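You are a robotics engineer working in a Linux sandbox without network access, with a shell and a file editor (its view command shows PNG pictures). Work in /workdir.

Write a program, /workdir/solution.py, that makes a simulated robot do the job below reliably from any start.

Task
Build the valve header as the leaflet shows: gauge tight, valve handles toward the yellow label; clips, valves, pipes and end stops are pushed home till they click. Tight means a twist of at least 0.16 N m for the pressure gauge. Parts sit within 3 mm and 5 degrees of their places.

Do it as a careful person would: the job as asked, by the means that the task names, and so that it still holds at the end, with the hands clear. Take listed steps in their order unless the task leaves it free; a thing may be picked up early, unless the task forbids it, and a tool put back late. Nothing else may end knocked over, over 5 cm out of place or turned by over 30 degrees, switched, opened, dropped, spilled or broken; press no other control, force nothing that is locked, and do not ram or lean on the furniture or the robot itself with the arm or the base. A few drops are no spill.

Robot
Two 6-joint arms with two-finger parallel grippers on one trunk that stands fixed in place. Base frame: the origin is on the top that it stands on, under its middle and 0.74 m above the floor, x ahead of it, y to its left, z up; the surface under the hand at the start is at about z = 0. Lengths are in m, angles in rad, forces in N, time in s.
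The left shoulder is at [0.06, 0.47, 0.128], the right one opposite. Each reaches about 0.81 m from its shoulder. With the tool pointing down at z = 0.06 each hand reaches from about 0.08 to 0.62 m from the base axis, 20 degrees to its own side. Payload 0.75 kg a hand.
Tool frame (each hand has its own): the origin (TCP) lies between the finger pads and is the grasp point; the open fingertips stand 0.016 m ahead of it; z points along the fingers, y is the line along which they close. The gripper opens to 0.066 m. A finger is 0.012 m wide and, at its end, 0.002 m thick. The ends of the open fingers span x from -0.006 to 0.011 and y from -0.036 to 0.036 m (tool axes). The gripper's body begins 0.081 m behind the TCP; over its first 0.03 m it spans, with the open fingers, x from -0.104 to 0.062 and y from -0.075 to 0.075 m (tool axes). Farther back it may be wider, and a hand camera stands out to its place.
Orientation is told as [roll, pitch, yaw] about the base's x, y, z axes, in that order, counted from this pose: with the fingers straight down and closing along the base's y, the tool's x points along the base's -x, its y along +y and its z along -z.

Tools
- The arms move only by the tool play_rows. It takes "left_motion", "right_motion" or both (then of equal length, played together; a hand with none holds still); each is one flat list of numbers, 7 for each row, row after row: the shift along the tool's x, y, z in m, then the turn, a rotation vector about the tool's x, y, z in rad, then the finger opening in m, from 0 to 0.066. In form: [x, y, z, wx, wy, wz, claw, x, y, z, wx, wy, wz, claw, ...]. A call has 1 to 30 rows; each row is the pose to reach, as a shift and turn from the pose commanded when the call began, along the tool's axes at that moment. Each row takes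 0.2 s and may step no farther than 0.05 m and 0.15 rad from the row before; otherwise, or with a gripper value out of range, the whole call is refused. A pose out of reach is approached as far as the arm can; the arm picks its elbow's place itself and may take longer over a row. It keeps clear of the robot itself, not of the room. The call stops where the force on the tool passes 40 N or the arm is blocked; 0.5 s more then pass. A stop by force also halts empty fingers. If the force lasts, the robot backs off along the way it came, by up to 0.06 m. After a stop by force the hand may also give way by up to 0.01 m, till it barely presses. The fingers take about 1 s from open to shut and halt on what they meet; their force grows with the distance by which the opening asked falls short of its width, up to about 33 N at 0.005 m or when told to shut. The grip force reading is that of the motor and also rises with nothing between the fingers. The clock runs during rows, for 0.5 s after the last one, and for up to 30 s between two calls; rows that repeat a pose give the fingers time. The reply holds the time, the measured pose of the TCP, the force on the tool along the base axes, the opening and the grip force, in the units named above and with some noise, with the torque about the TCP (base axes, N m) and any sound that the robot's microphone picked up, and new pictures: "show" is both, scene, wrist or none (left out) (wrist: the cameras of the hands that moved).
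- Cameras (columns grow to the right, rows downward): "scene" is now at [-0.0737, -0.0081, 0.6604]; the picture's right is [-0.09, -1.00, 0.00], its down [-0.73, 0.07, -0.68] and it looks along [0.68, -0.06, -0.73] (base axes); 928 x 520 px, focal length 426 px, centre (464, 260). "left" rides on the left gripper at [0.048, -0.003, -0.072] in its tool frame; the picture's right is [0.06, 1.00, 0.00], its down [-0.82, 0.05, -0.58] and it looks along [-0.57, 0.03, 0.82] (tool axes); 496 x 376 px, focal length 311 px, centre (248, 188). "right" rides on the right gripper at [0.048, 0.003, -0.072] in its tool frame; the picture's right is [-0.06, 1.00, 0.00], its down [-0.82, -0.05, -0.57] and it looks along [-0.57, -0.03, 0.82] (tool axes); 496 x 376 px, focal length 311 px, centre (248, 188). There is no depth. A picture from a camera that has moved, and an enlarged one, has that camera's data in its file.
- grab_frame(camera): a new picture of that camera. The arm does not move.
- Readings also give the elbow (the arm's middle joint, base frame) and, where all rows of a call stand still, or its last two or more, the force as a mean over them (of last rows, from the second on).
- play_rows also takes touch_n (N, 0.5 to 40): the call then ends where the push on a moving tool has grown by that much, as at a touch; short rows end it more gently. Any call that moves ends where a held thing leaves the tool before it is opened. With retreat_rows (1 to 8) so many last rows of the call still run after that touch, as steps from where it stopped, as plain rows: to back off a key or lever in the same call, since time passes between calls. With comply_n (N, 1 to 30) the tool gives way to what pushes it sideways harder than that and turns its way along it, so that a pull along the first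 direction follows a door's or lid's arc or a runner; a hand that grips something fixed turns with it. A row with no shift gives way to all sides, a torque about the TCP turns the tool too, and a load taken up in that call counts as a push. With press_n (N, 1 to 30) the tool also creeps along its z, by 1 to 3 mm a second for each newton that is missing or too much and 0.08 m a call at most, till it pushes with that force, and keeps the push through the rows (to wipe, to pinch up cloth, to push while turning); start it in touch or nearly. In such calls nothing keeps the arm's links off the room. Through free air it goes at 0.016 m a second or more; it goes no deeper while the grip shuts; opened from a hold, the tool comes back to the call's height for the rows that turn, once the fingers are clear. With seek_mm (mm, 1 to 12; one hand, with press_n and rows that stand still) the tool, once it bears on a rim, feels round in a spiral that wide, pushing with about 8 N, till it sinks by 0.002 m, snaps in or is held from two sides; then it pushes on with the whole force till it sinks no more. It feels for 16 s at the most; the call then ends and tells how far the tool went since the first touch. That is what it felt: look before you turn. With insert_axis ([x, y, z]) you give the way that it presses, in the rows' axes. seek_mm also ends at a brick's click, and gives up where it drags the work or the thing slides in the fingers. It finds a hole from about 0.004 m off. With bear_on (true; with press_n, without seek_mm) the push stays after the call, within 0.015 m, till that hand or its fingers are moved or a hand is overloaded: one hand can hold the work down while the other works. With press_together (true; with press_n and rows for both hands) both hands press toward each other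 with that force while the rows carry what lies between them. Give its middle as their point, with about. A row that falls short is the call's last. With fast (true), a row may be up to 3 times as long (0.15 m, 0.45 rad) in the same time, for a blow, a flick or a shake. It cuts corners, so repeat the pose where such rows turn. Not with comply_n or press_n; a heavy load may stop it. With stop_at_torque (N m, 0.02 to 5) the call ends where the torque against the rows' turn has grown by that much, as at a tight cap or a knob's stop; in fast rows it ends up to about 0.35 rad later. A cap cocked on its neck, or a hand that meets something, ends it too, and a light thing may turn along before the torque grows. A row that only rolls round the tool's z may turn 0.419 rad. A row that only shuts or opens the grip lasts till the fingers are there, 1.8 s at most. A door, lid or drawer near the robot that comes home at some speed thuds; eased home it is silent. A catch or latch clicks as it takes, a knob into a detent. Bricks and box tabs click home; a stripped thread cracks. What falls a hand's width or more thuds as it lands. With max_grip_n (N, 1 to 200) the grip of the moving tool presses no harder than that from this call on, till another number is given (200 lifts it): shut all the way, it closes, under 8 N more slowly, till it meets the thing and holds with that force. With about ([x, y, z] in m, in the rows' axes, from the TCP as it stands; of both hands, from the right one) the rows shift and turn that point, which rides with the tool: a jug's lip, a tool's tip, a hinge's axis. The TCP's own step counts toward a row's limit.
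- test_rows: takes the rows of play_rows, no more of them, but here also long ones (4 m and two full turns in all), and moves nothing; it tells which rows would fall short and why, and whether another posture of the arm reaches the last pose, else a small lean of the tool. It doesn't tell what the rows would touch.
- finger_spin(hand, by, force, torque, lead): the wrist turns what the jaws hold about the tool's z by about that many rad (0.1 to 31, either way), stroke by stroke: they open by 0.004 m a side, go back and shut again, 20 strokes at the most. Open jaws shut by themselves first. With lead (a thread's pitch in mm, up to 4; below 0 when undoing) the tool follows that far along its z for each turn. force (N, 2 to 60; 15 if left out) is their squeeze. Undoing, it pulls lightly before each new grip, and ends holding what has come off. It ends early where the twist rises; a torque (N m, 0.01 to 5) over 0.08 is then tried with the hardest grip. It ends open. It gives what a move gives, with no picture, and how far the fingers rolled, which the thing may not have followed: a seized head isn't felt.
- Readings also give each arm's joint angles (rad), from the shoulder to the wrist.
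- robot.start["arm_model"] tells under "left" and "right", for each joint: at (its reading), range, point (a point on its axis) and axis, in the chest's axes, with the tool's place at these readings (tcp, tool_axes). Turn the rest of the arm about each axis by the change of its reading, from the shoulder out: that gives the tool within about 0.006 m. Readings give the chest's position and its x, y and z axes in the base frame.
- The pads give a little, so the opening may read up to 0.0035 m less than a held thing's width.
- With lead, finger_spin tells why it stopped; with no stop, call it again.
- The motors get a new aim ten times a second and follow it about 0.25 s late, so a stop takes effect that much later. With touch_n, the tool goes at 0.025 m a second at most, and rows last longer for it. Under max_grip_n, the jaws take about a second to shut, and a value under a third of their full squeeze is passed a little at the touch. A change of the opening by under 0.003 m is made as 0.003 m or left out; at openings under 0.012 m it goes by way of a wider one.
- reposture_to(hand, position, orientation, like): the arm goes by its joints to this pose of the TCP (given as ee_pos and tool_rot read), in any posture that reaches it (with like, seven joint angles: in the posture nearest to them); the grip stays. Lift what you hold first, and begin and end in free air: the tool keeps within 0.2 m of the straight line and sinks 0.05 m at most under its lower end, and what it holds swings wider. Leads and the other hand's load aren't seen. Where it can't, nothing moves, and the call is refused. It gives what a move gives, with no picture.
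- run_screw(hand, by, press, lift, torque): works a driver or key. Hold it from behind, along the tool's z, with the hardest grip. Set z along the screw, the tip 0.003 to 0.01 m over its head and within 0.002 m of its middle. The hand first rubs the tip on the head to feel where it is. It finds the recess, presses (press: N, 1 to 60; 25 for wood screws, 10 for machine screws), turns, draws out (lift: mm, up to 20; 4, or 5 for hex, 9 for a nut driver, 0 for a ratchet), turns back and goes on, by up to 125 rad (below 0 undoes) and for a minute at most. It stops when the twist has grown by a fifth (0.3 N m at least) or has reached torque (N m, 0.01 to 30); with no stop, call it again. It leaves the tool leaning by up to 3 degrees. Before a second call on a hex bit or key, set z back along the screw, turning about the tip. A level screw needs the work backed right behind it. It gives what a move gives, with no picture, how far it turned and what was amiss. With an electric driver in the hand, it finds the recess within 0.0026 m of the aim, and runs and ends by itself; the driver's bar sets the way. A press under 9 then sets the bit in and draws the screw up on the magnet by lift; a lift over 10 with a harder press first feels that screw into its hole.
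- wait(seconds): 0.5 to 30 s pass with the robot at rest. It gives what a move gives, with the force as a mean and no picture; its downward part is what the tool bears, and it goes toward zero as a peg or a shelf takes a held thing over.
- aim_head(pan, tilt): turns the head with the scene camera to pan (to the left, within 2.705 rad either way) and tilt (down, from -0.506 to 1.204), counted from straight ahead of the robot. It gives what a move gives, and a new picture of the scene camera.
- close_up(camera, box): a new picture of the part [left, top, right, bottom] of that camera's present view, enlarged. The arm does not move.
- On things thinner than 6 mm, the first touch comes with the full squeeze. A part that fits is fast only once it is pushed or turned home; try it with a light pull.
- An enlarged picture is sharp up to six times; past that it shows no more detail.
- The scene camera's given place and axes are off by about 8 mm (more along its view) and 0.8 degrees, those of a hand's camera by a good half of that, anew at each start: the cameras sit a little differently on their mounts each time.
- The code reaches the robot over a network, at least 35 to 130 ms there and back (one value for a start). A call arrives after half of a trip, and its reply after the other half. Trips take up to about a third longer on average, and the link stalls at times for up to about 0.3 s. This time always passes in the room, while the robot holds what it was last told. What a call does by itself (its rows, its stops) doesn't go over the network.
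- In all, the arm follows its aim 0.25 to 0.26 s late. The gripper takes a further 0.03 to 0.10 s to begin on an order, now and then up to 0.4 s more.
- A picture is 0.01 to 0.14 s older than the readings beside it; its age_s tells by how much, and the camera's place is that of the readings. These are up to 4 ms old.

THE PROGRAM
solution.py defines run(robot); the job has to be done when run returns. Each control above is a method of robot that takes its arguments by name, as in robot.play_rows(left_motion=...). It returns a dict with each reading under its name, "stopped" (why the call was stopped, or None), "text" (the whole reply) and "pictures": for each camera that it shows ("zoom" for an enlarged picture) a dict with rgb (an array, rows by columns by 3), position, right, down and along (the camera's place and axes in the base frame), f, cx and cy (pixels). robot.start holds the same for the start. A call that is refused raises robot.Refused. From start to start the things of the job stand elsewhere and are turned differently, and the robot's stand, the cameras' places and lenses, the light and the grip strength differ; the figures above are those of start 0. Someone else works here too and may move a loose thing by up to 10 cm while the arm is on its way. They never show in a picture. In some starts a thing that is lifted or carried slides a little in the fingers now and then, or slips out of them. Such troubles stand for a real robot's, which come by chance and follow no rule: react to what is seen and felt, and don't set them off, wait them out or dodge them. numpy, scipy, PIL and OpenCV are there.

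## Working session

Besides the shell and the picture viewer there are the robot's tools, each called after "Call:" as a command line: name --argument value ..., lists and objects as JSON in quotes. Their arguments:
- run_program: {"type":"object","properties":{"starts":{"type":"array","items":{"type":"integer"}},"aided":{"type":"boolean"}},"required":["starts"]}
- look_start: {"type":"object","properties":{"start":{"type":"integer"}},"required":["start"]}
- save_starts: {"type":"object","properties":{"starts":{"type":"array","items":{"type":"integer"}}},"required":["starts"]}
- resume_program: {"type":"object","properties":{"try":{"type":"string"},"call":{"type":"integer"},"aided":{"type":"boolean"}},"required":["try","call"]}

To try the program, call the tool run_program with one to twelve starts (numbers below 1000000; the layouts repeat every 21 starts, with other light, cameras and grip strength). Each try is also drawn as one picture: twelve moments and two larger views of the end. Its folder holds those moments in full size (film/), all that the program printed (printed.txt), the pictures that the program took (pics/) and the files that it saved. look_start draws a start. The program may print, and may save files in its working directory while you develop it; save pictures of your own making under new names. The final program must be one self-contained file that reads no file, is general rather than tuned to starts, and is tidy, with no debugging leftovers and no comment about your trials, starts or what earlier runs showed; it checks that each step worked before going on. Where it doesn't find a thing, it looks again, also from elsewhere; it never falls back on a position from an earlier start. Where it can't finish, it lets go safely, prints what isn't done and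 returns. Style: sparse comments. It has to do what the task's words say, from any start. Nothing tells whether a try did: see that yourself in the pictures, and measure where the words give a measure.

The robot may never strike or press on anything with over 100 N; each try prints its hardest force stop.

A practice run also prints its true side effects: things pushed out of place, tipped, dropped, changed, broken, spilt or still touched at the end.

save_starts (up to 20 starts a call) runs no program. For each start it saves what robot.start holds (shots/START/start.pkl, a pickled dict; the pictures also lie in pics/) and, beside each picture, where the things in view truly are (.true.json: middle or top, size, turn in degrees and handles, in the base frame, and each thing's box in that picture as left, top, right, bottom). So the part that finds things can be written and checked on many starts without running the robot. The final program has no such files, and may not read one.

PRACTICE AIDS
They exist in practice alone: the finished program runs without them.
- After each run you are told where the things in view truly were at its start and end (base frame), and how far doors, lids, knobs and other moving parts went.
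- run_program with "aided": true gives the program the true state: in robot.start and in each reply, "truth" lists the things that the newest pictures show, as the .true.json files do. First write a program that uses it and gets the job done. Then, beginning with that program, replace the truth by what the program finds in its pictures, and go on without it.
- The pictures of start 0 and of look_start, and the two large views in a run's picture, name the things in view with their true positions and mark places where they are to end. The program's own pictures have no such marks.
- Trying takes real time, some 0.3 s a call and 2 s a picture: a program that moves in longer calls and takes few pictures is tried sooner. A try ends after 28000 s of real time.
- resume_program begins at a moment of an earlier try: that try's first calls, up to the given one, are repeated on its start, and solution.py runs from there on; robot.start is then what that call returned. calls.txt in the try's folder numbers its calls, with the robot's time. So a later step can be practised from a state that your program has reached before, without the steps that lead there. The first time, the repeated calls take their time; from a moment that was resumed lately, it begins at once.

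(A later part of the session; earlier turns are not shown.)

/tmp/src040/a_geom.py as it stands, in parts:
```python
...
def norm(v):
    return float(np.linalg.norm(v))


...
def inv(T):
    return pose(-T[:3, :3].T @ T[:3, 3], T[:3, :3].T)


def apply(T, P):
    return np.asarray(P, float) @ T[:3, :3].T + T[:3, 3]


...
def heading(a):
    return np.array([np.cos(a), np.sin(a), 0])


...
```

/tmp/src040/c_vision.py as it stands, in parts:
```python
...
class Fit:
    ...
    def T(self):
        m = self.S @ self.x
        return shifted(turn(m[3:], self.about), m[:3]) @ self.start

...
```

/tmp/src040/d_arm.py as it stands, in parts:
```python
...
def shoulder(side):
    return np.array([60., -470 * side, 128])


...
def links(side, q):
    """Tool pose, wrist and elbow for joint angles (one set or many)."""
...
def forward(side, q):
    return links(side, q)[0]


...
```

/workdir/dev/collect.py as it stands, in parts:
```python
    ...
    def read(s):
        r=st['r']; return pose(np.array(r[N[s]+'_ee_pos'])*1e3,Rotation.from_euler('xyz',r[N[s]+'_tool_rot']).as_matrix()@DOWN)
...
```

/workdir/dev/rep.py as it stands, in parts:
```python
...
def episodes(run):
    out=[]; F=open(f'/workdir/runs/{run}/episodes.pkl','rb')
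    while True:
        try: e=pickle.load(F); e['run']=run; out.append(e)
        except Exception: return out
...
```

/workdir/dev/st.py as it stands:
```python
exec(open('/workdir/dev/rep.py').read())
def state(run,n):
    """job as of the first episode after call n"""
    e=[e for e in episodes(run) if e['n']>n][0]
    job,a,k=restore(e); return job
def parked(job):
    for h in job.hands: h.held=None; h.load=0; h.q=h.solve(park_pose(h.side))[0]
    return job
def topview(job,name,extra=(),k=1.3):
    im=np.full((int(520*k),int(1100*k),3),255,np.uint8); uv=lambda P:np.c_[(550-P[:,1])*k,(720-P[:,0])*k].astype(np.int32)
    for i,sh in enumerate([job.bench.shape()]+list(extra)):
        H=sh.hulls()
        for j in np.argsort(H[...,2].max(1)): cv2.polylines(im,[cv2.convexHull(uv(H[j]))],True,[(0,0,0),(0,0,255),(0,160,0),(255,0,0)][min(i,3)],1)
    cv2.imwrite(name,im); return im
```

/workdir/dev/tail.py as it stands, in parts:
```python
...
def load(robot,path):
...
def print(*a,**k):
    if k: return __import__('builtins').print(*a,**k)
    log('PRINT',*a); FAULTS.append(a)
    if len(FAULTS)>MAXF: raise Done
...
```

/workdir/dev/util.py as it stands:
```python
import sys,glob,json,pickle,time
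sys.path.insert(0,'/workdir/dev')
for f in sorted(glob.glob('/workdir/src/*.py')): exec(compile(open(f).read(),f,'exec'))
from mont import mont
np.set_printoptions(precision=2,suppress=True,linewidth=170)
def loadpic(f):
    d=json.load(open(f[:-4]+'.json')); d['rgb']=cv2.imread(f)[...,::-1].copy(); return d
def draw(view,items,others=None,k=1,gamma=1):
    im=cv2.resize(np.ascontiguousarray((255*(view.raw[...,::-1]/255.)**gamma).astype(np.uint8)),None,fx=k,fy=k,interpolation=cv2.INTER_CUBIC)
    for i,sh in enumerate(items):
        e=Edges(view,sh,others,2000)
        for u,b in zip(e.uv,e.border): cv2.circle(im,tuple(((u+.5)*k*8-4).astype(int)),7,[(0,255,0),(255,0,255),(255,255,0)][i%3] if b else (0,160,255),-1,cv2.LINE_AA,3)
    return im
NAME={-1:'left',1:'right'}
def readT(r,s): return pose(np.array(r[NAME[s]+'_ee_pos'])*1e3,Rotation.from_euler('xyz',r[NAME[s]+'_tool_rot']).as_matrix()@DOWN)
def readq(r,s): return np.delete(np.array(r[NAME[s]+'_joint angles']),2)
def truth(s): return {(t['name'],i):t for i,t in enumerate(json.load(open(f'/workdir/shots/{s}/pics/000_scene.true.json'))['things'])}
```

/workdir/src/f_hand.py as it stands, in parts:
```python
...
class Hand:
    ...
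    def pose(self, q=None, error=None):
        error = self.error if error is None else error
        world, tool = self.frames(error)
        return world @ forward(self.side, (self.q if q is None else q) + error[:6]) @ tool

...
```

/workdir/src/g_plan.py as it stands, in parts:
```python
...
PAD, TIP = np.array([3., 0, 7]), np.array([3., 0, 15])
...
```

View /tmp/m.png

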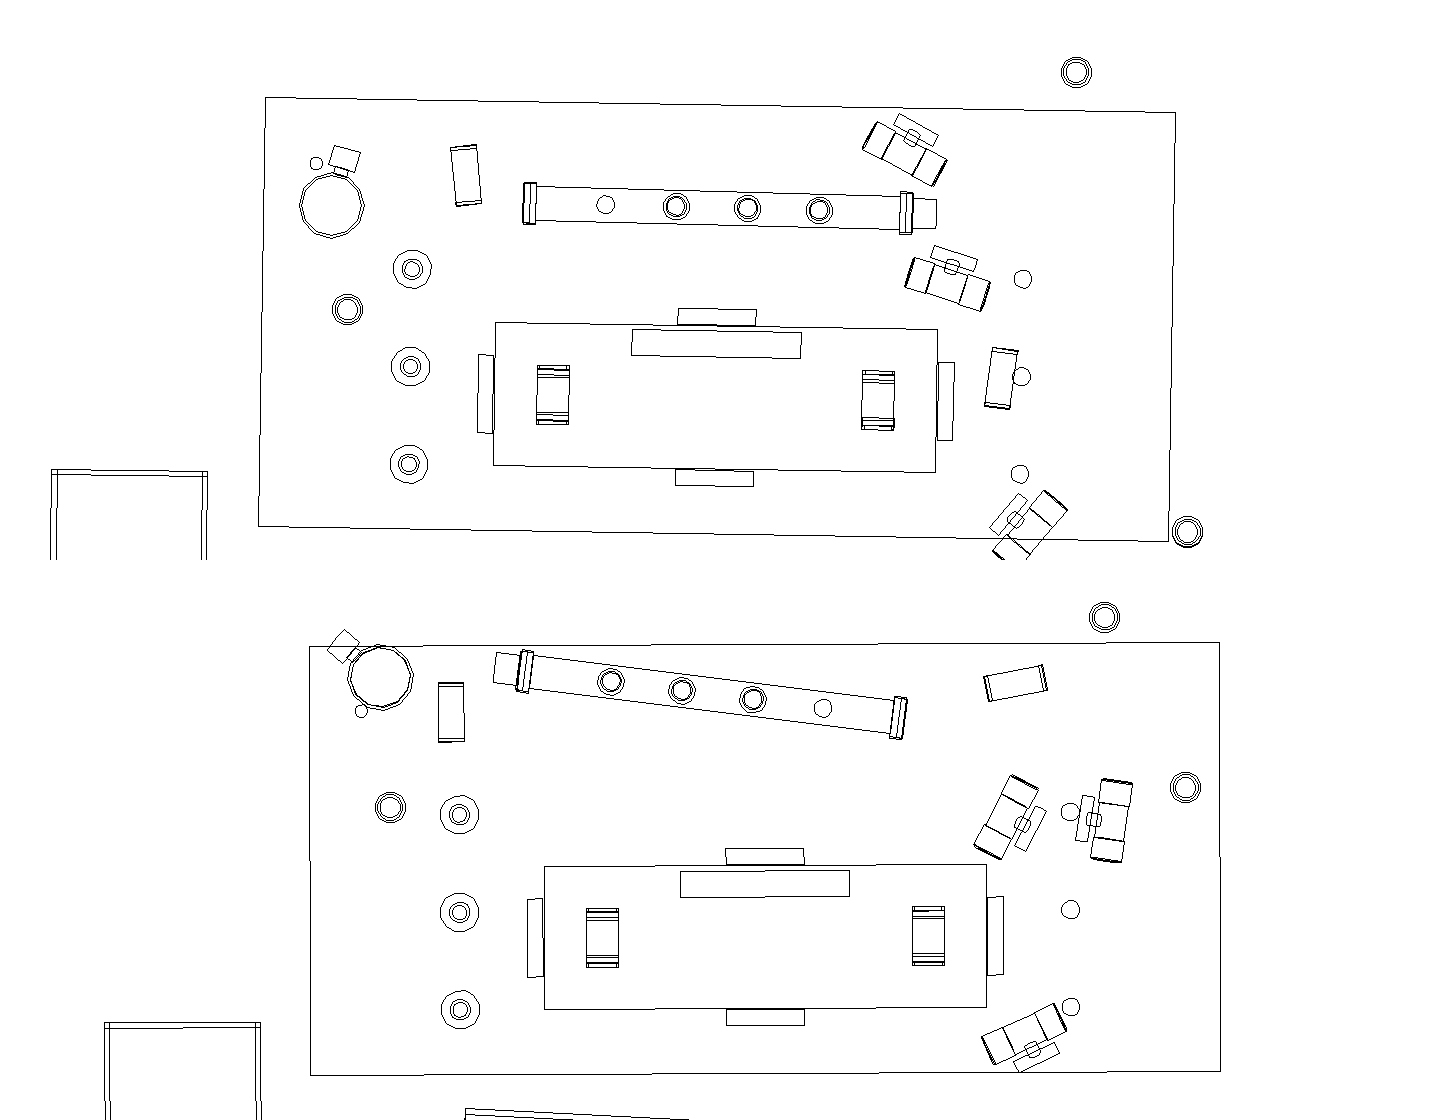

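```bash
cd /workdir && cat > /tmp/h.py <<'E'
exec(open('/workdir/dev/rep.py').read())
rows=[]
for f in sorted(glob.glob('/workdir/runs/0[34]*/servo.pkl')):
    run=f.split('/')[-2]; L=[]
    with open(f,'rb') as fh:
        try:
            while True: L.append(pickle.load(fh))
        except Exception: pass
    try: E=[e for e in episodes(run)]
    except Exception: continue
    H=[]
    for e in E:
        if e['name'] in('check_grip','locate','spot','held_pose'):
            try: S=pickle.loads(e['head'])[0]
            except Exception: continue
            H.append((e['n'],S))
    for d in L:
        if d['load']>3:
            side=d['side']; i=int(side==1)
            # nearest recorded state of that hand
            c=[(norm(S['hands'][i]['q']-d['q']),S) for n,S in H if S['hands'][i]['held']=='header']
            dist,S=min(c,key=lambda x:x[0],default=(9,None))
            if dist<.35: G=S['hands'][i]['grip']; err=S['hands'][i]['error']
            else:
                c=[(norm(S['hands'][i]['q']-d['q0']),S) for n,S in H if S['parts'][0]['T'] is not None]
                if not c: continue
                dist,S=min(c,key=lambda x:x[0]); err=S['hands'][i]['error']; T=forward(side,d['q0']+err[:6]); P=S['parts'][0]['T']
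                R=P[:3,:3].T@T[:3,:3]; G=pose(np.array([0,-23,27.5])-R@PAD,R)
            q=d['path'][-1]+err[:6]; T,w,el=links(side,q); r=lambda p:(p-shoulder(side))[:2]@heading(side*q[0])[:2]
            com=apply(T@inv(G),[0,-3,0])
            tau=9.81e-3*(.79*r(shoulder(side)+.73*(el-shoulder(side)))+.74*r(el+.6*(w-el))+.95*r(w+.42*(T[:3,3]-w))+.54*r(com))
            rows.append((tau,r(com),r(w),(d['q']-d['path'][-1])[1]*1e3,(d['path'][-1]-d['q0'])[1]*1e3,run))
rows.sort(key=lambda r:-r[0])
for r in [r for r in rows if r[4]<-5][:32]: print('%.2f com %.0f wrist %.0f  dq1 %.0f of %.0f %s'%r)
print([ (round(r[0],2),r[5]) for r in rows if r[3]>15])
E
python3 /tmp/h.py
```

```text
13.78 com 687 wrist 549  dq1 40 of -41 043_start57
13.63 com 644 wrist 560  dq1 1 of -23 040_start52
13.58 com 664 wrist 544  dq1 23 of -25 037_start47
13.55 com 665 wrist 541  dq1 38 of -41 037_start47
13.54 com 666 wrist 540  dq1 35 of -38 037_start47
13.54 com 666 wrist 540  dq1 34 of -35 037_start47
13.42 com 702 wrist 507  dq1 6 of -65 037_start52
13.30 com 648 wrist 537  dq1 22 of -56 037_start47
13.25 com 656 wrist 527  dq1 5 of -44 037_start49
13.23 com 622 wrist 545  dq1 32 of -29 039_start52
13.15 com 653 wrist 523  dq1 -2 of -45 037_start46
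12.97 com 631 wrist 523  dq1 -1 of -44 037_start51
12.96 com 615 wrist 532  dq1 -1 of -45 040_start47
12.93 com 614 wrist 531  dq1 -0 of -43 039_start47
12.92 com 633 wrist 520  dq1 2 of -47 043_start58
12.92 com 616 wrist 531  dq1 5 of -44 043_start61
12.88 com 664 wrist 507  dq1 -0 of -49 037_start60
12.74 com 597 wrist 535  dq1 -3 of -30 040_start51
12.68 com 594 wrist 529  dq1 39 of -50 039_start52
12.62 com 620 wrist 509  dq1 0 of -49 040_start46
12.53 com 646 wrist 489  dq1 1 of -62 043_start55
12.51 com 648 wrist 487  dq1 0 of -58 039_start52
12.49 com 648 wrist 485  dq1 2 of -62 040_start52
12.45 com 589 wrist 522  dq1 -0 of -46 043_start62
12.40 com 557 wrist 536  dq1 2 of -31 040_start52
12.36 com 625 wrist 496  dq1 2 of -39 039_start46
12.34 com 622 wrist 496  dq1 -3 of -19 043_start55
12.32 com 640 wrist 488  dq1 -2 of -29 040_start52
12.19 com 620 wrist 484  dq1 1 of -54 041_start43
12.16 com 635 wrist 472  dq1 -2 of -61 039_start44
12.13 com 630 wrist 482  dq1 5 of -19 037_start44
12.12 com 604 wrist 486  dq1 -2 of -55 040_start45
[(np.float64(13.78), '043_start57'), (np.float64(13.58), '037_start47'), (np.float64(13.55), '037_start47'), (np.float64(13.54), '037_start47'), (np.float64(13.54), '037_start47'), (np.float64(13.3), '037_start47'), (np.float64(13.23), '039_start52'), (np.float64(12.68), '039_start52'), (np.float64(9.43), '037_start47')]
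```

```bash
cd /workdir && ls runs/043_start56 | grep -E "^(o|p)00(6[6-9]|7[0-9])" | tr '\n' ' '; python3 - <<'E'
exec(open('/workdir/dev/st.py').read())
for k in (14,35):
  for c in ('scene','left','right'):
    for t in json.load(open(f'/workdir/shots/{k}/pics/000_{c}.true.json'))['things']:
        if 'clip' in t['name'] or 'board' in t['name']: print(k,c,t)
E
cd runs/043_start56; python3 ../../dev/mont.py /tmp/m.png 2 1 o0068_spot.jpg p0071*.png p0077*.png p0067*.png
```

```text
o0067_loc0.jpg o0068_spot.jpg o0070_loc0.jpg o0071_spot.jpg p0067_left.png p0068_zoom.png p0070_left.png p0071_zoom.png p0075_zoom.png p0076_zoom.png p0077_zoom.png p0078_zoom.png p0079_zoom.png 14 scene {'name': 'saddle clip', 'centre': [0.538, -0.205, 0.024], 'size': [0.02, 0.046, 0.019], 'yaw': -61.0, 'tilt': 0, 'foot_top_z': [0.014, 0.033], 'box': [568, 305, 575, 312]}
14 scene {'name': 'saddle clip', 'centre': [0.636, 0.033, 0.016], 'size': [0.02, 0.046, 0.019], 'yaw': -89.0, 'tilt': 19, 'foot_top_z': [0.0, 0.033], 'box': [481, 276, 489, 288]}
14 scene {'name': 'valve header board', 'centre': [0.485, 0.05, 0.016], 'size': [0.7, 0.33, 0.032], 'yaw': 90.0, 'tilt': 0, 'foot_top_z': [0.0, 0.032], 'box': [307, 271, 641, 405]}
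14 left {'name': 'saddle clip', 'centre': [0.538, -0.205, 0.024], 'size': [0.02, 0.046, 0.019], 'yaw': -61.0, 'tilt': 0, 'foot_top_z': [0.014, 0.033]}
14 left {'name': 'saddle clip', 'centre': [0.636, 0.033, 0.016], 'size': [0.02, 0.046, 0.019], 'yaw': -89.0, 'tilt': 19, 'foot_top_z': [0.0, 0.033]}
14 left {'name': 'valve header board', 'centre': [0.485, 0.05, 0.016], 'size': [0.7, 0.33, 0.032], 'yaw': 90.0, 'tilt': 0, 'foot_top_z': [0.0, 0.032], 'box': [0, 0, 430, 288]}
14 right {'name': 'saddle clip', 'centre': [0.538, -0.205, 0.024], 'size': [0.02, 0.046, 0.019], 'yaw': -61.0, 'tilt': 0, 'foot_top_z': [0.014, 0.033], 'box': [142, 215, 176, 250]}
14 right {'name': 'saddle clip', 'centre': [0.636, 0.033, 0.016], 'size': [0.02, 0.046, 0.019], 'yaw': -89.0, 'tilt': 19, 'foot_top_z': [0.0, 0.033], 'box': [310, 273, 327, 291]}
14 right {'name': 'valve header board', 'centre': [0.485, 0.05, 0.016], 'size': [0.7, 0.33, 0.032], 'yaw': 90.0, 'tilt': 0, 'foot_top_z': [0.0, 0.032], 'box': [39, 65, 496, 289]}
35 scene {'name': 'saddle clip', 'centre': [0.538, -0.205, 0.024], 'size': [0.02, 0.046, 0.019], 'yaw': -61.0, 'tilt': 0, 'foot_top_z': [0.014, 0.033], 'box': [540, 212, 553, 229]}
35 scene {'name': 'saddle clip', 'centre': [0.636, 0.033, 0.016], 'size': [0.02, 0.046, 0.019], 'yaw': -89.0, 'tilt': 19, 'foot_top_z': [0.0, 0.033], 'box': [422, 183, 432, 197]}
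35 scene {'name': 'valve header board', 'centre': [0.485, 0.05, 0.016], 'size': [0.7, 0.33, 0.032], 'yaw': 90.0, 'tilt': 0, 'foot_top_z': [0.0, 0.032], 'box': [212, 184, 614, 325]}
35 left {'name': 'saddle clip', 'centre': [0.538, -0.205, 0.024], 'size': [0.02, 0.046, 0.019], 'yaw': -61.0, 'tilt': 0, 'foot_top_z': [0.014, 0.033]}
35 left {'name': 'saddle clip', 'centre': [0.636, 0.033, 0.016], 'size': [0.02, 0.046, 0.019], 'yaw': -89.0, 'tilt': 19, 'foot_top_z': [0.0, 0.033]}
35 left {'name': 'valve header board', 'centre': [0.485, 0.05, 0.016], 'size': [0.7, 0.33, 0.032], 'yaw': 90.0, 'tilt': 0, 'foot_top_z': [0.0, 0.032], 'box': [0, 0, 450, 284]}
35 right {'name': 'saddle clip', 'centre': [0.538, -0.205, 0.024], 'size': [0.02, 0.046, 0.019], 'yaw': -61.0, 'tilt': 0, 'foot_top_z': [0.014, 0.033], 'box': [136, 210, 170, 245]}
35 right {'name': 'saddle clip', 'centre': [0.636, 0.033, 0.016], 'size': [0.02, 0.046, 0.019], 'yaw': -89.0, 'tilt': 19, 'foot_top_z': [0.0, 0.033], 'box': [304, 270, 321, 288]}
35 right {'name': 'valve header board', 'centre': [0.485, 0.05, 0.016], 'size': [0.7, 0.33, 0.032], 'yaw': 90.0, 'tilt': 0, 'foot_top_z': [0.0, 0.032], 'box': [35, 59, 496, 286]}
```

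View /tmp/m.png

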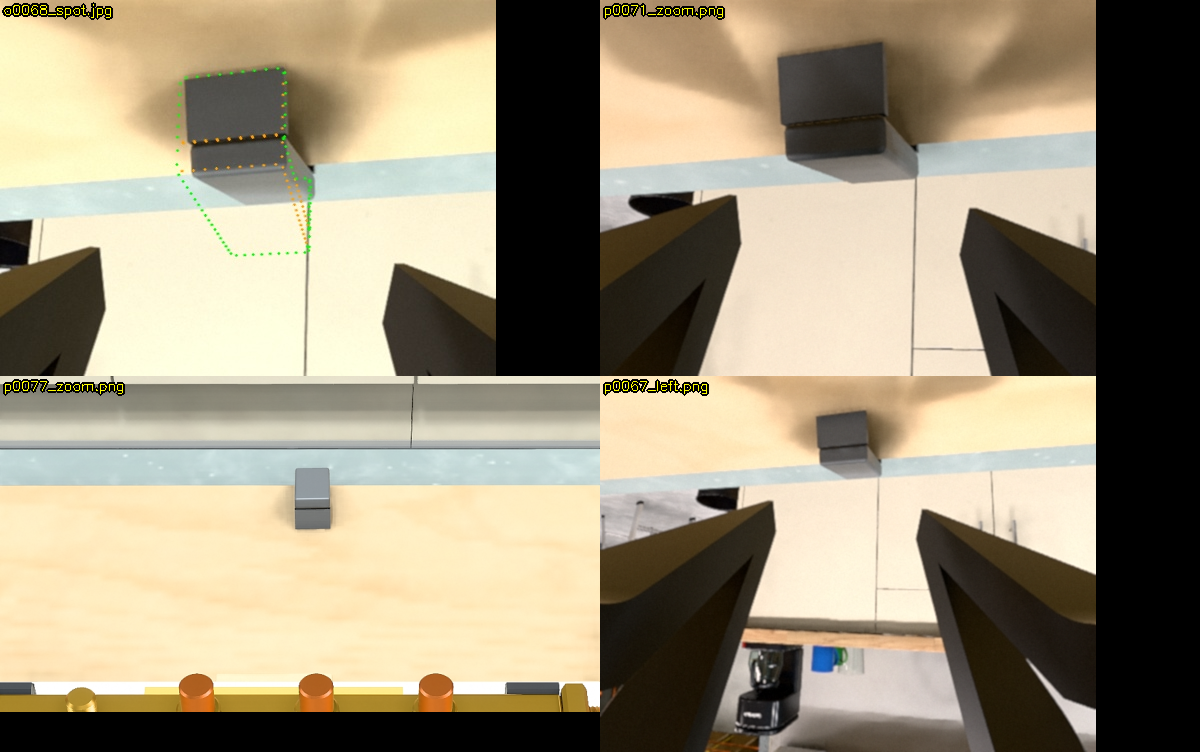

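```bash
cd /workdir && awk -F'[][]' '$2>=325 && $2<=402' runs/043_start62/log.txt | cut -c1-190
```

```text
[325]   locate right 0.42 n191 [-0.9 -0.5 -0.5][-0.  0.  0.]
[326]   spot white valve [-4.   0.8 -0.2][ 0.7  3.1 -3.8]
[326]   ends white valve 0.35 0.35 lead 0.33 [ 0.5 -0.2 10. ]
[327]     slide [ 0.6 -0.2  0.1][ 0.1 -0.1 -0.4] F [3.9 0.7 0.4] load 0.0
[328]     jaws 0 -> 35.6 33.0
[329]     slide [ 0.3 -0.1 -1.7][ 0.  -0.1  0. ] F [ 4.7  0.1 -1.9] load 0.4
[330]   grip 0.36 w35.6 [ 0.9 -0.9 -0.2][-0.4  0.  -0.2] true[ 484. -231.   72.] 157.0 0
[330]  put True [422.6  21.4  74. ] z [ 1.4  4.8 -8.7] 0s
[332]   grip 0.24 w35.6 [ 0.   0.1 -0.4][-0.   0.  -0.1] true[429.  27. 134.] 100.0 3
[333]   locate right 0.45 n356 [0.4 0.5 0.6][ 0.1 -0.   0.2]
[334]     slide [-0.8 -0.8 -0.5][-0.3  0.1  0. ] F [-1.3  0.4 -2. ] load 0.4
[336]   held 0.33 off [-1.1 -3.5 -0.5] tilt [-0.4  3.1] yaw 0.1 dgrip [-2.   1.4 -1.3][-1.1 -2.4 -0.7] true[431.  26. 126.] 100.0 3
[337]     slide [ 1.1 -0.2  0.2][ 0.1 -0.2  0.1] F [ 4.3  5.5 -0.2] load 0.4
[339]   held 0.30 off [-1.2 -0.7  0.2] tilt [ 1.3 -0.7] yaw 0.1 dgrip [-0.1 -2.3  0.2][1.8 0.  1.3] true[433.  26. 126.] 100.0 0
[340]     slide [ 2.9 -0.8 -0.5][ 0.1 -0.  -0.5] F [ 6.7  7.2 -0.3] load 0.4
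[342]   held 0.30 off [ 1.5 -1.1 -0.9] tilt [ 0.3 -0.1] yaw -0.3 dgrip [ 0.  -0.2 -0. ][0.3 0.  0.1] true[436.  26. 125.] 99.0 1
[343]     tap [0. 0.] -> [-1.3  1.  12.7] F [ 3.1  3.7 -0.1]
[343] NOTE feel white valve True 1
[344]     slide [0.4 1.5 8.7][ 0.8 -0.5 -0. ] F [1.  0.4 2. ] load 0.4
[345]     bear 7.0 [ 0.1 -0.  -0.5][-0.   0.1 -0.2] F [ 3.2  4.5 11.1] 
[346]     bear 15.206896551724139 [ 0.2 -0.3 -2.4][-0.1  0.1  0.1] F [ 1.6  3.4 20.5] 
[347]    ! play_rows  ['heard: snap']
[347]     bear 21.758620689655174 [ 0.7 -0.7 -5.8][-0.4  0.5 -0.2] F [ 3.5  4.  27. ] snap
[348]     bear 0 [-0.5 -0.3  1. ][ 0.1 -0.   0. ] F [ 2.8  3.6 -0.9] snap
[349]     jaws 48.5 -> 48.2 0.0
[350]     slide [-1.8  0.5 -0.2][-0.   0.1  0.3] F [-0.5 -1.3 -1. ] load 0.0
[353] SAVED white valve 353 true[432.  28. 105.] 102.0 0 t=589 real=751 robot=614
[353] plan red valve right w 37.3 firm True cost 14.7 z [ 0.2  1.3 -9.9] at [ 590.6 -247.5   25.5] 7s
[355]   locate right 0.25 n32 [-0.1  0.4  0. ][-0.   0.1 -0.1]
[356]   spot red valve [ 0.8  0.3 -1.4][ 0.7 -0.9 -0.1]
[356]   ends red valve 0.44 0.35 lead 0.20 [3.  9.5 0.2]
[357]     slide [ 0.4 -1.4 -1. ][ 0.   0.2 -0. ] F [10.5  3.6  1.3] load 0.0
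[358]   locate right 0.17 n24 [-0.3 -0.1 -0.5][-0.1 -0.   0.1]
[359]   spot red valve [ 0.3  0.6 -0.2][0.1 0.2 0.2]
[359]   ends red valve 0.43 0.36 lead 0.27 [3.  9.5 0.3]
[360]     slide [-1.4 -0.1  0.2][-0.1  0.2  0.1] F [-4.  -1.8 -1.5] load 0.0
[361]     jaws 0 -> 36.1 32.7
[362]     slide [-0.7 -1.  -3.5][-0.3  0.3 -0.2] F [-0.3 -0.2 -3.2] load 0.4
[363]   grip 0.42 w36.1 [ 0.8 -1.1 -1.1][-0.4  0.   0.1] true[ 589. -242.   49.] 160.0 91
[363]  put False [ 469.9 -449.4   12. ] z [-0.3  1.3 -9.9] 8s
[364]    ! play_rows stopped in row 8 (right hand): the held thing left the tool; the commanded pose is now the measured one []
[364] PRINT red valve: stopped in row 8 (right hand): the held thing left the tool; the commanded pose is now the measured one
[365]     jaws 12.0 -> 12.0 0.0
[366]     slide [-1.4 -0.4 -1.8][-0.1  0.4  0.1] F [-6.2  0.1 -3.2] load 0.0
[371]   ends red valve 0.52 0.42 lead 0.11 [4.3 8.5 3.1]
[371]   inspect red valve 1 None (array([ 576.8, -317.7,   20.5]), array([4.3, 8.5, 3.1]))
[371] plan red valve right w 24.0 firm True cost 12.1 z [-1.1  1.1 -9.9] at [ 576.8 -317.7   20.5] 5s
[373]   locate right 0.22 n46 [-0.3 -0.5 -0.8][-0.1  0.  -0. ]
[374]   spot red valve False
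[374] PRINT red valve: the red valve is not to be seen
[379]   ends red valve 0.56 0.41 lead 0.15 [ 3.6  9.3 -0.1]
[379]   inspect red valve 2 None (array([ 602.1, -387.8,   11.6]), array([ 3.6,  9.3, -0.1]))
[379] plan red valve right w 24.0 firm False cost 13.5 z [ 0.2 -2.9 -9.6] at [ 602.1 -387.8   11.6] 4s
[381]   locate right 0.42 n101 [-0.7 -0.6 -0.3][-0.1  0.2  0. ]
[382]   spot red valve [ 0.5  0.3 -1.4][ 0.7 -0.9  0.1]
[382]   ends red valve 0.49 0.40 lead 0.23 [3.6 9.3 0.2]
[383]     slide [-1.5 -0.4 -2.8][-0.1  0.3 -0. ] F [ 4.9  2.5 -1.6] load 0.0
[384]   locate right 0.24 n27 [-0.2 -0.5 -0.8][-0.1  0.1  0. ]
[385]   spot red valve [-0.3  0.2 -0.2][-0.3 -0.6 -0.1]
[385]   ends red valve 0.52 0.41 lead 0.35 [3.6 9.3 0.2]
[386]     slide [-0.5  0.7 -1.2][0.2 0.1 0.1] F [ 3.4  1.7 -2.4] load 0.0
[387]     jaws 0 -> 23.0 33.0
[388]     slide [-0.2  0.5 -2.6][0.1 0.  0.3] F [15.5  4.6 -1.8] load 0.4
[389]   grip 0.48 w23.0 [ 0.9  0.5 -0.8][-0.9  0.   0.1] true[ 599. -380.   35.] 159.0 90
[389]  put False [ 401.9 -239.5   14. ] z [-3.8  8.9 -2.6] 4s
[391]   grip 0.42 w23.0 [ 0.1 -0.2 -0.2][-0.5  0.  -0.3] true[ 396. -236.   74.] -72.0 1
[392]   locate right 0.28 n349 [ 0.1  0.1 -0.2][-0.2 -0.   0. ]
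[393]     slide [-0.9  0.5 -0.3][-0.1  0.1  0.4] F [-0.3 -0.7 -2.3] load 0.4
[394]     slide [0.5 0.1 2.8][ 0.5  0.  -0.3] F [-3.9  0.4  0. ] load 0.4
[395]     bear 0 [ 0.  -0.   0.1][-0.   0.   0.1] F [-1.7 -0.7 -1.9] snap
[396]     jaws 36.5 -> 37.0 0.0
[397]     slide [ 0.8 -0.4  1.1][ 0.1  0.3 -0. ] F [-0.4  0.6 -0.5] load 0.0
[397] plan red valve right w 37.3 firm True cost 0.2 z [ 1.  -3.6 -9.3] at [ 400.5 -239.7   44.9] 0s
[399]   locate right 0.34 n108 [-0.1 -0.6 -0.4][-0.1 -0.   0.1]
[400]   spot red valve [-0.2 -0.5 -0.4][-1.6 -0.5 -0.6]
[400]   ends red valve 0.47 0.50 lead 0.32 [-0.1  0.2 10. ]
[401]     slide [-0.7 -0.5  0.7][0.  0.  0.2] F [-2.8 -2.1  0. ] load 0.0
[402]   locate right 0.26 n38 [-0.3 -0.4 -0.7][-0.  -0.   0.1]
```

```bash
cd /workdir && cat src/h_eyes.py
```

```text
# ---------------------------------------------------------------- looking

# how far a held part may have slid (mm), swung and rolled (degrees), and by how much better it then has to fit
SWAYS = [(2, .1, 0, 1), (2.5, 6, 0, 1.08), (5, 14, 0, 1.17), (8, 25, 0, 1.25)] + [(3, 4, a, 1.25) for a in (-10, 10, -22, 22)]


class Eyes:
    """Keeps the bench and the hands' true poses up to date from pictures."""

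    def __init__(self, robot, bench, hands):
        self.robot, self.bench, self.hands = robot, bench, hands
        self.gain, self.fix = 1., np.eye(4)

    def arms(self):
        return join([hand.shape() for hand in self.hands])

    def scene(self, around, radius):
        view = View(enlarge(self.robot, 'scene', self.wide.T, self.wide, around, radius, 6), self.gain)
        view.T = self.fix @ view.told
        return view

    def tiles(self, x=450., y=230.):
        return [self.scene(np.array([x, side * y, 20]), 165) for side in (1, -1)]

    def find_bench(self):
        """Finds the mount and what stands about, and by them how the scene camera sits."""
        bench, mount = self.bench, Part('mount', MOUNT, (0, 0, 16), (Z,))
        mount.stuffs = [WHITE]
        for pan, tilt in ((0, .85), (0, .8), (.08, .9), (-.08, .85)):
            picture = self.robot.aim_head(pan=pan, tilt=tilt)['pictures']['scene']
            self.wide, self.fix = View(picture), np.eye(4)
            self.gain = white_balance(self.scene(MIDDLE, 120).raw)
            self.wide, tiles = View(picture, self.gain), self.tiles()
            score, T = Search(self.wide, Bench(), mount).find()
            if T is not None:
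                T = pose([T[0, 3], T[1, 3], BOARD_TOP], frame(Z, T[:3, 0] * np.sign(T[0, 0])))
                fit = Fit([self.wide], BOARD + MOUNT, T, leeway(8, 1.5))
                fit = Fit(tiles, BOARD + MOUNT, fit.T, leeway(3, .3))
                if fit.score > .25:
                    break
        else:
            raise Trouble('the mount is not to be seen')
        bench.board = bench.mount = pose([*fit.T[:2, 3], BOARD_TOP], frame(Z, fit.T[:3, 0]))
        self.fix = bench.board @ inv(fit.T)
        for view in tiles + [self.wide]:
            view.T = self.fix @ view.told
        stands = [Fit([self.wide], LEAFLET, pose([x, y, 0]), leeway([12, 12, .5], [.1, .1, 3]), tries=200)
                  for x in (165, 195) for y in range(-120, 181, 25)]
        bench.clutter = [LEAFLET.at(max(stands, key=lambda f: f.score).T)]
        score, T = Search(self.wide, bench, Part('tray', TRAY, (0, 0, 13), (Z,))).find()
        if score > .25:
            bench.clutter.append(TRAY.at(T))
        for colour, x in HOLDER_X.items():
            bench[colour + ' pipe'].T = bench.board @ pose([x, 235, 0])
        self.survey(tiles)

    def spot(self, view, part, hidden, T, enough):
        """Looks for a part in a hand's view, first where it is thought to be; None if it is not there."""
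        search = Search(view, self.bench, part, hidden, part.centre(T))
        found = [search.polish(A, 3) for A in search.variants(T)]
        edges, score, T = max(((search.explained(A), s, A) for s, A in found), key=lambda f: f[1] + f[0] / 20)
        if score < enough:
            better, A = search.find()
            if A is not None and better > score + .12 * (unlike(part, A, T) > 1) and search.explained(A) > edges:
                score, T = better, A
        return T if score > .25 or edges > 9 else None

    def ends(self, view, part, T, hidden):
        """The pose T as the twin nearest to the known one; a valve's ends are told by its collars and handle."""
        twins = [np.eye(4), LOOKALIKE[part.kind]] if part.kind in LOOKALIKE else part.twins
        if part.T is None:
            part.lead = 0.
        else:
            T = max(T @ np.array(twins), key=lambda A: np.trace(A[:3, :3].T @ part.T[:3, :3]))
        if part.kind != 'valve':
            return T
        others = self.bench.shape(part).near(part.centre(T), 90) + hidden
        S = leeway([1, 1, .3], [1.5, 1.5, 2])
        fits = [Fit([view], part.shape, T @ A, S, others, part.middle, tries=150) for A in twins]
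        lead = part.lead + fits[0].score - fits[1].score
        part.lead = abs(lead)
        return fits[lead < 0].T

    def note(self, part, T, eye):
        raised = part.foot(T) > RAISED or part.kind == 'pipe' and abs(T[2, 2]) > .9
        part.T = T if raised else self.bench.settled(part, T, part.centre(T) - eye)

    def survey(self, tiles=None):
        """Looks for all loose parts with the scene camera."""
        tiles, hidden = tiles or self.tiles(), self.arms()
        loose = [p for p in self.bench.parts if not p.home and all(hand.held is not p for hand in self.hands)]
        for part in loose:
            if part.T is not None and part.foot(part.T) < RAISED:
                view = min(tiles, key=lambda v: norm(v.project(part.centre()) - v.size / 2))
                search = Search(view, self.bench, part, hidden)
                if search.visible(part.T) > .5 and search.polish(part.T)[0] < FOUND:
                    part.forget()
        for part in loose:
            if part.T is None:
                part.hints = [part.last] * (part.last is not None) + self.scan(tiles, part, hidden)
                self.inspect(part, part.hints)
        lost = [part for part in loose if part.T is None]
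        corners = lost and self.tiles(290., 370.)
        for part in lost:
            hints = self.scan(corners, part, hidden)
            self.inspect(part, hints)
            part.hints += hints[:1]

    def scan(self, views, part, hidden):
        found = [f for view in views for f in Search(view, self.bench, part, hidden).candidates() if f[0] > .2]
        return [T for _, T in sorted(found, key=lambda f: -f[0])[:3]]

    def inspect(self, part, poses, hand=None):
        """Close looks at where a part may be, from the head or from a hand."""
        look, hidden = (hand.view, self.carried(hand)) if hand else (self.scene, self.arms())
        found = [(FOUND, None, None)]
        for T in poses:
            view = look(part.centre(T), part.radius + 25)
            search = Search(view, self.bench, part, hidden, part.centre(T))
            score, T = surest([search.polish(T, 3), search.find()])
            if score > SURE or score > FOUND and all(norm(part.centre(T) - p) > 25 for p in part.missed):
                found.append((score, T, view))
            if score > SURE:
                break
        _, T, view = surest(found)
        if T is not None:
            self.note(part, self.ends(view, part, T, hidden), view.eye)

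    def seated(self, part):
        """Whether the head sees a part sit straight where it was put; if not, it is taken as it lies, or as lost."""
        spot, arms = part.centre(), self.arms()
        view = self.scene(spot, part.radius + 30)
        around = self.bench.shape(part).near(spot, part.radius + 60)
        sight = Fit([view], around, np.eye(4), leeway(1.5, .1), arms + part.shape.at(part.T), spot, tries=250)
        view.T = inv(sight.T) @ view.T
        S = leeway([.4, 1.5, 2], [1, .5, .1]) if part.kind == 'header' else leeway([1, 1, 3], [7, 7, 5])
        fit = Fit([view], part.shape, part.T, S, arms + around, part.middle, tries=500)
        if fit.score < .22:
            return part.forget()
        if fit.T[2, 2] < np.cos((1.5 if part.kind == 'header' else 10) * DEG) or fit.T[2, 3] > part.T[2, 3] + 7:
            part.T = fit.T
            return False
        if part.kind == 'header':
            part.T = shifted(part.T, np.clip(fit.T[1, 3] - part.T[1, 3], -2.5, 2.5) * Y)
        return True

    def leans(self):
        """Sees how the fitted valves, with all that is on them, lean in their play."""
        spot, arms = apply(self.bench['header'].T, [0, SPIGOT_Y['white'], 70]), self.arms()
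        view = self.scene(spot, 85)
        around = self.bench.shape().near(spot, 110)
        sight = Fit([view], around.only(around.stuff != WOOD), np.eye(4), leeway([1.5, 1.5, 4], .6, view.T), arms, spot, tries=250)
        view.T = inv(sight.T) @ view.T
        for colour in COLOURS:
            stack = [p for p in self.bench.parts if p.home and p.colour == colour]
            fit = Fit([view], join([p.shape.at(p.T) for p in stack]), np.eye(4), leeway(.25, [1.5, 1.5, .1]),
                      arms + self.bench.shape(*stack).near(spot, 110), self.bench[colour + ' valve'].T[:3, 3], tries=250)
            for part in stack if fit.score > .25 else ():
                part.T = fit.T @ part.T

    def carried(self, hand):
        shape = finger_shape(hand.width).at(hand.pose())
        return shape + (hand.held and hand.held.shape.at(hand.pose() @ inv(hand.grip)))

    def locate(self, hand, view=None, without=None):
        """Corrects the hand's pose by what its camera shows of the bench."""
        view = view or hand.view()
        T, S = hand.pose(), hand.leeway()
        view.T = T @ hand.lens
        world = self.bench.shape(hand.held, without).near(T[:3, 3], 450)
        rough = np.abs(S[:3]).max() > 4
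        fits = [Fit([view], world, np.eye(4), S, self.carried(hand), T[:3, 3], tries=1200 if rough else 400) for _ in range(1 + 2 * rough)]
        fit = max(fits, key=lambda f: f.score)
        if fit.score > .2 and fit.count > 40:
            hand.correct(inv(fit.T) @ T, 4 * fit.cov + np.diag([.3] * 3 + [.1 * DEG] * 3) ** 2)
            view.T = hand.pose() @ hand.lens
        return view

    def calibrate(self, hand, shots):
        """From pictures with joint angles and openings: how the camera sits on the hand, then the arm's errors."""
        hand.gain = white_balance(np.concatenate([picture['rgb'] for picture, _, _ in shots]))
        views = [View(picture, hand.gain) for picture, _, _ in shots]
        fingers = [finger_shape(width, False) for _, _, width in shots]
        for view in views:
            view.T = lens(hand.side)
        shifts = [Fit([view], shape, np.eye(4), leeway(5, .2)).T[:3, 3] for view, shape in zip(views, fingers)]
        T, S = pose(np.median(shifts, 0)), leeway(1.5, .3)
        for view, shape in zip(views, fingers):
            fit = Fit([view], shape, T, S, search=False)
            T, S = fit.T, np.linalg.cholesky(2 * fit.cov)
        hand.lens, hand.wide = inv(T) @ lens(hand.side), views[0]
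        now = hand.q, hand.width
        for view, (_, hand.q, hand.width) in zip(views, shots):
            self.locate(hand, view)
        hand.q, hand.width = now

    def refit_grip(self, hand, views, sways=SWAYS):
        """Finds how the held part sits in the fingers; that it has turned there is believed only where it shows well."""
        part, T = hand.held, hand.pose()
        others = hand.shape() + self.bench.shape(part).near(T[:3, 3], 120)
        pad, fits = apply(hand.grip, PAD), []
        rolls = hand.width < {'header': 20, 'valve': 27}.get(part.kind, 0)
        for shift, spin, roll, toll in sways:
            if roll and (not rolls or surest(fits)[1].score > .35):
                break
            S = leeway([shift, .6, shift], [4 if roll else 1.5, spin, 4 if roll else 1.5], T)
            fit = Fit(views, part.shape, T @ inv(hand.grip) @ turn(roll * DEG * Z, pad), S, others, pad)
            fits.append(((fit.explained + 12) / toll ** (3 if part.kind == 'clip' and hand.width > 40 else 1), fit))
            if fit.score > .5:
                break
        _, fit = surest(fits)
        if fit.score > .15:
            hand.grip = inv(fit.T) @ T
        return fit

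    def check_grip(self, hand):
        part = hand.held
        return self.refit_grip(hand, [hand.view(part.centre(hand.pose() @ inv(hand.grip)), part.radius + 8)]).score

    def held_pose(self, hand, spot, reach):
        """The held part's pose against what lies within reach of a spot, seen from the hand and from the head."""
        part = hand.held
        target = self.bench.shape(part).near(spot, reach + 30)
        target = target.only(target.stuff != WOOD)
        near, far = hand.view(spot + 6 * Z, max(reach, 45)), self.scene(spot + 15 * Z, reach + 20)
        aim = Fit([near], target, np.eye(4), leeway(1.2, .3), self.carried(hand), spot, tries=250)
        off, cov = (aim.T, 2 * aim.cov) if aim.score > .2 else (np.eye(4), aim.S @ aim.S.T)
        arms = hand.other.shape() + hand.shape(inv(off) @ hand.pose())
        sight = Fit([far], target, np.eye(4), leeway(1.5, .1), arms + part.shape.at(hand.pose() @ inv(hand.grip)), spot, tries=250)
        far.T = off @ inv(sight.T) @ far.T
        self.refit_grip(hand, [near] + [far] * (sight.score > .2))
        grip = self.refit_grip(hand, [near], [(1, .1, 0, 1)])
        T = hand.pose() @ inv(hand.grip)
        if sight.score > .2:
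            cov = cov + moved_cov(grip.cov, spot - grip.about) * 2 + np.diag([.3] * 3 + [.3 * DEG] * 3) ** 2
            fit = Fit([far], part.shape, T, np.linalg.cholesky(cov), (arms + target).at(off), apply(inv(T), spot), tries=250)
            if fit.score > .2:
                T = fit.T
        return inv(off) @ T, grip.score
```

```bash
cd /workdir && awk -F'[][]' '$2>=303 && $2<=324' runs/043_start62/log.txt | cut -c1-170; cd runs/043_start62; python3 ../../dev/mont.py /tmp/m.png 3 1 o0323_spot.jpg o0326_spot.jpg o0330_grip0.jpg o0342_heldA0.jpg o0342_heldB0.jpg o0342_heldA1.jpg; sed -n 110,205p ../../src/e_bench.py
```

```text
[304]   locate right 0.40 n86 [ 0.4 -0.5 -0.5][-0.1  0.  -0.2]
[305]   spot white valve [ 0.6  0.4 -1.1][ 0.1 -1.4 -0.2]
[305]   ends white valve 0.50 0.42 lead 0.19 [3.  9.5 0.1]
[306]     slide [-0.3 -1.6 -2.4][-0.3  0.2 -0.1] F [-2.2 -0.5 -1.9] load 0.0
[307]   locate right 0.32 n25 [-0.4 -0.3 -0.6][-0.1  0.1  0.1]
[308]   spot white valve [-0.2  0.5 -0.9][ 0.2 -0.7 -0.3]
[308]   ends white valve 0.55 0.41 lead 0.32 [3.  9.5 0.2]
[309]     slide [-1.4  0.7 -1.1][-0.   0.2  0.1] F [ 0.5 -0.1 -1.5] load 0.0
[310]     jaws 0 -> 22.4 32.8
[311]     slide [ 0.7  0.2 -0.4][-0.  -0.  -0.1] F [ 6.9  4.4 -1.3] load 0.4
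[312]   grip 0.42 w22.4 [ 0.3 -0.2 -0.9][ 0.3 -0.  -0.2] true[ 429. -237.   52.] 162.0 90
[312]  put False [ 479.  -241.7   14. ] z [ 9.3 -2.5 -2.6] 7s
[314]   grip 0.35 w22.4 [0.4 0.  0.1][ 0.5 -0.   0.2] true[ 485. -233.   72.] 152.0 0
[315]   locate right 0.00 n0 [-0.1  0.4  0. ][-0.1  0.   0.1]
[316]     slide [-0.7  0.7 -0. ][ 0.  -0.   0.1] F [-1.3 -1.3 -1.5] load 0.4
[317]     slide [0.2 0.8 3.4][-0.1 -0.4  0.1] F [-2.4 -2.  -0.3] load 0.4
[318]     bear 0 [ 0.1 -0.1  0.1][ 0.  -0.  -0.1] F [-1.5 -0.8 -0.5] snap
[319]     jaws 35.9 -> 35.3 0.2
[320]     slide [0.8 1.  0.4][ 0.1 -0.1  0.1] F [ 0.4  0.5 -0.7] load 0.0
[320] plan white valve right w 37.3 firm True cost 0.4 z [-3.4  3.6 -8.7] at [ 480.5 -239.3   45.6] 0s
[322]   locate right 0.44 n378 [-0.8 -0.5 -0.8][0.1 0.  0.1]
[323]   spot white valve [ 1.5 -1.1 -0.4][0.4 0.3 1. ]
[323]   ends white valve 0.35 0.34 lead 0.33 [-0.  -0.1 10. ]
[324]     slide [-0.2  0.2  0.2][-0.   0.  -0.1] F [ 0.7 -0.2 -1.3] load 0.0
        label = np.where(np.isfinite(far), shape.stuff[first], -1).reshape(grid.shape[:2])
        inside = (label >= 0) & (label < WOOD)
        rim = (cv2.dilate((label >= 0).astype(np.uint8), np.ones((7, 7))) > 0) & (label < 0)

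        def total(image, template):
            window = cv2.warpAffine(image, np.c_[np.eye(2), reach - lo], tuple(hi - lo + 2 * reach), flags=cv2.INTER_NEAREST)
            return cv2.matchTemplate(window, template.astype(np.float32), cv2.TM_CCORR)

        score = sum(total(m, label == s) for s, m in self.maps.items()) - .25 * total(self.free, inside)
        shown = inside.sum() if reach else .3 * inside.sum() + .7 * total(self.free, inside)
        score = score / (shown + 1) - .6 * total(self.any, rim) / (rim.sum() + 1)
        _, best, _, at = cv2.minMaxLoc(score.astype(np.float32))
        return best, (np.array(at) - reach) * self.scale

    def placed(self, rest, uv):
        height = self.part.centre(rest)[2]
        level = self.bench.ground(self.view.on_level(uv, BOARD_TOP + height))
        return shifted(rest, self.view.on_level(uv, level + height) - height * Z)

    def variants(self, T):
        """T, and how else the part may lie and look much the same: by an edge, or one spigot on."""
        part, out = self.part, [T]
        if part.kind == 'header':
            return [T @ pose(y * Y) for y in (0, -55, 55)]
        ray = part.centre(T) - self.view.eye
        T = turn(part.lean(T), part.centre(T)) @ T
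        for v in (0 * X, 9 * X, -9 * X, 9 * Y, -9 * Y):
            if self.bench.straddles(part, shifted(T, v)):
                levels = [shifted(T, (z - part.foot(T)) * Z) for z in (0, BOARD_TOP)]
                for A in levels + [shifted(self.bench.tipped(part, shifted(T, v)), -v)]:
                    A = shifted(A, (part.centre(A) - part.centre(T))[2] * (ray / ray[2] - Z))
                    if all(angle(A[2, :3], B[2, :3]) > 5 * DEG or abs(part.foot(A) - part.foot(B)) > 10 for B in out):
                        out.append(A)
        return out

    def polish(self, T, shift=2., spin=7., tilt=1.5):
        """The part's pose near T, and how sure that is."""
        part = self.part
        tilt = max(tilt, 7 * (part.radius < 100 and norm(part.lean(T)) > 5 * DEG))
        S = leeway([shift, shift, .3 if self.view.eye[2] > 500 else 1.2], [tilt, tilt, spin])
        fit = Fit([self.view], part.shape, T, S, self.known, part.middle, tries=200)
        return fit.score + .6 * self.match(fit.T, 0)[0] - .002 * fit.x @ fit.x - self.oddness(fit.T), fit.T

    def oddness(self, T):
        """How far a pose leans, lies inside other things or hangs in the air."""
        part = self.part
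        leaning = .17 * ramp(norm(part.lean(T)), 4 * DEG, 10 * DEG)
        if self.known is None or part.kind == 'pipe':
            return leaning
        inside = self.known.near(part.centre(T), part.radius).distance(apply(T, part.skin)).min(0, initial=0)
        return leaning + 1.5 * ramp(inside, -3, -6).mean() + .15 * (9 < part.foot(T) - self.bench.ground(part.centre(T)) < 19)

    def visible(self, T):
        P = apply(T, self.part.skin)
        return np.mean((self.known.cast(self.view.eye, P)[1] > .985) & self.view.inside(self.view.project(P)))

    def candidates(self):
        """The best pose at each likely place, the surest first."""
        step = 7.5 if self.part.radius > 100 else 15
        places = []
        for uv in self.seeds():
            matches = [(*self.match(self.placed(rest, uv), 16), rest) for rest in self.part.lying(step)]
            places.append(sorted(((s, self.placed(rest, uv + shift)) for s, shift, rest in matches), key=lambda g: -g[0]))
        least, out = max([.08] + [.4 * guesses[0][0] for guesses in places]), []
        for guesses in places:
            chosen = []
            for score, T in guesses:
                alike = [C for C in chosen if norm(C[2, :3] - T[2, :3]) < .1]
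                if score > max(least, .55 * guesses[0][0]) and len(alike) < 2 and all(unlike(self.part, T, C) > 1 for C in chosen):
                    chosen.append(T)
            poses = [A for i, T in enumerate(chosen) for A in (self.variants(T) if i < 3 else [T])]
            out.append(surest(self.polish(T, self.cell * 1.5, step / 2) for T in poses))
        return sorted((f for f in out if f[1] is not None and self.bench.on_table(self.part.centre(f[1]))), key=lambda f: -f[0])

    def find(self):
        """The surest pose; a part that fits badly may lean on something."""
        score, T = surest(self.candidates())
        if .2 < score < .6:
            leaning = surest(self.polish(T, 3, 10, 14) for _ in range(3))
            if leaning[0] > score:
                return leaning
        return score, T

    def explained(self, T):
        """How much of the picture's edges a pose accounts for."""
        return Fit([self.view], self.part.shape, T, leeway(.2, .2), self.known, self.part.middle, False).explained


def surest(found):
    return max(found, key=lambda f: f[0], default=(0., None))


def unlike(part, A, B):
    """How far two poses of a part differ; 1 is 10 mm or 35 degrees."""
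    turned = np.arccos(np.clip((np.einsum('ij,nij->n', A[:3, :3], (B @ part.twins)[:, :3, :3]).max() - 1) / 2, -1, 1))
    return max(norm(part.centre(A) - part.centre(B)) / 10, turned / (35 * DEG))
```

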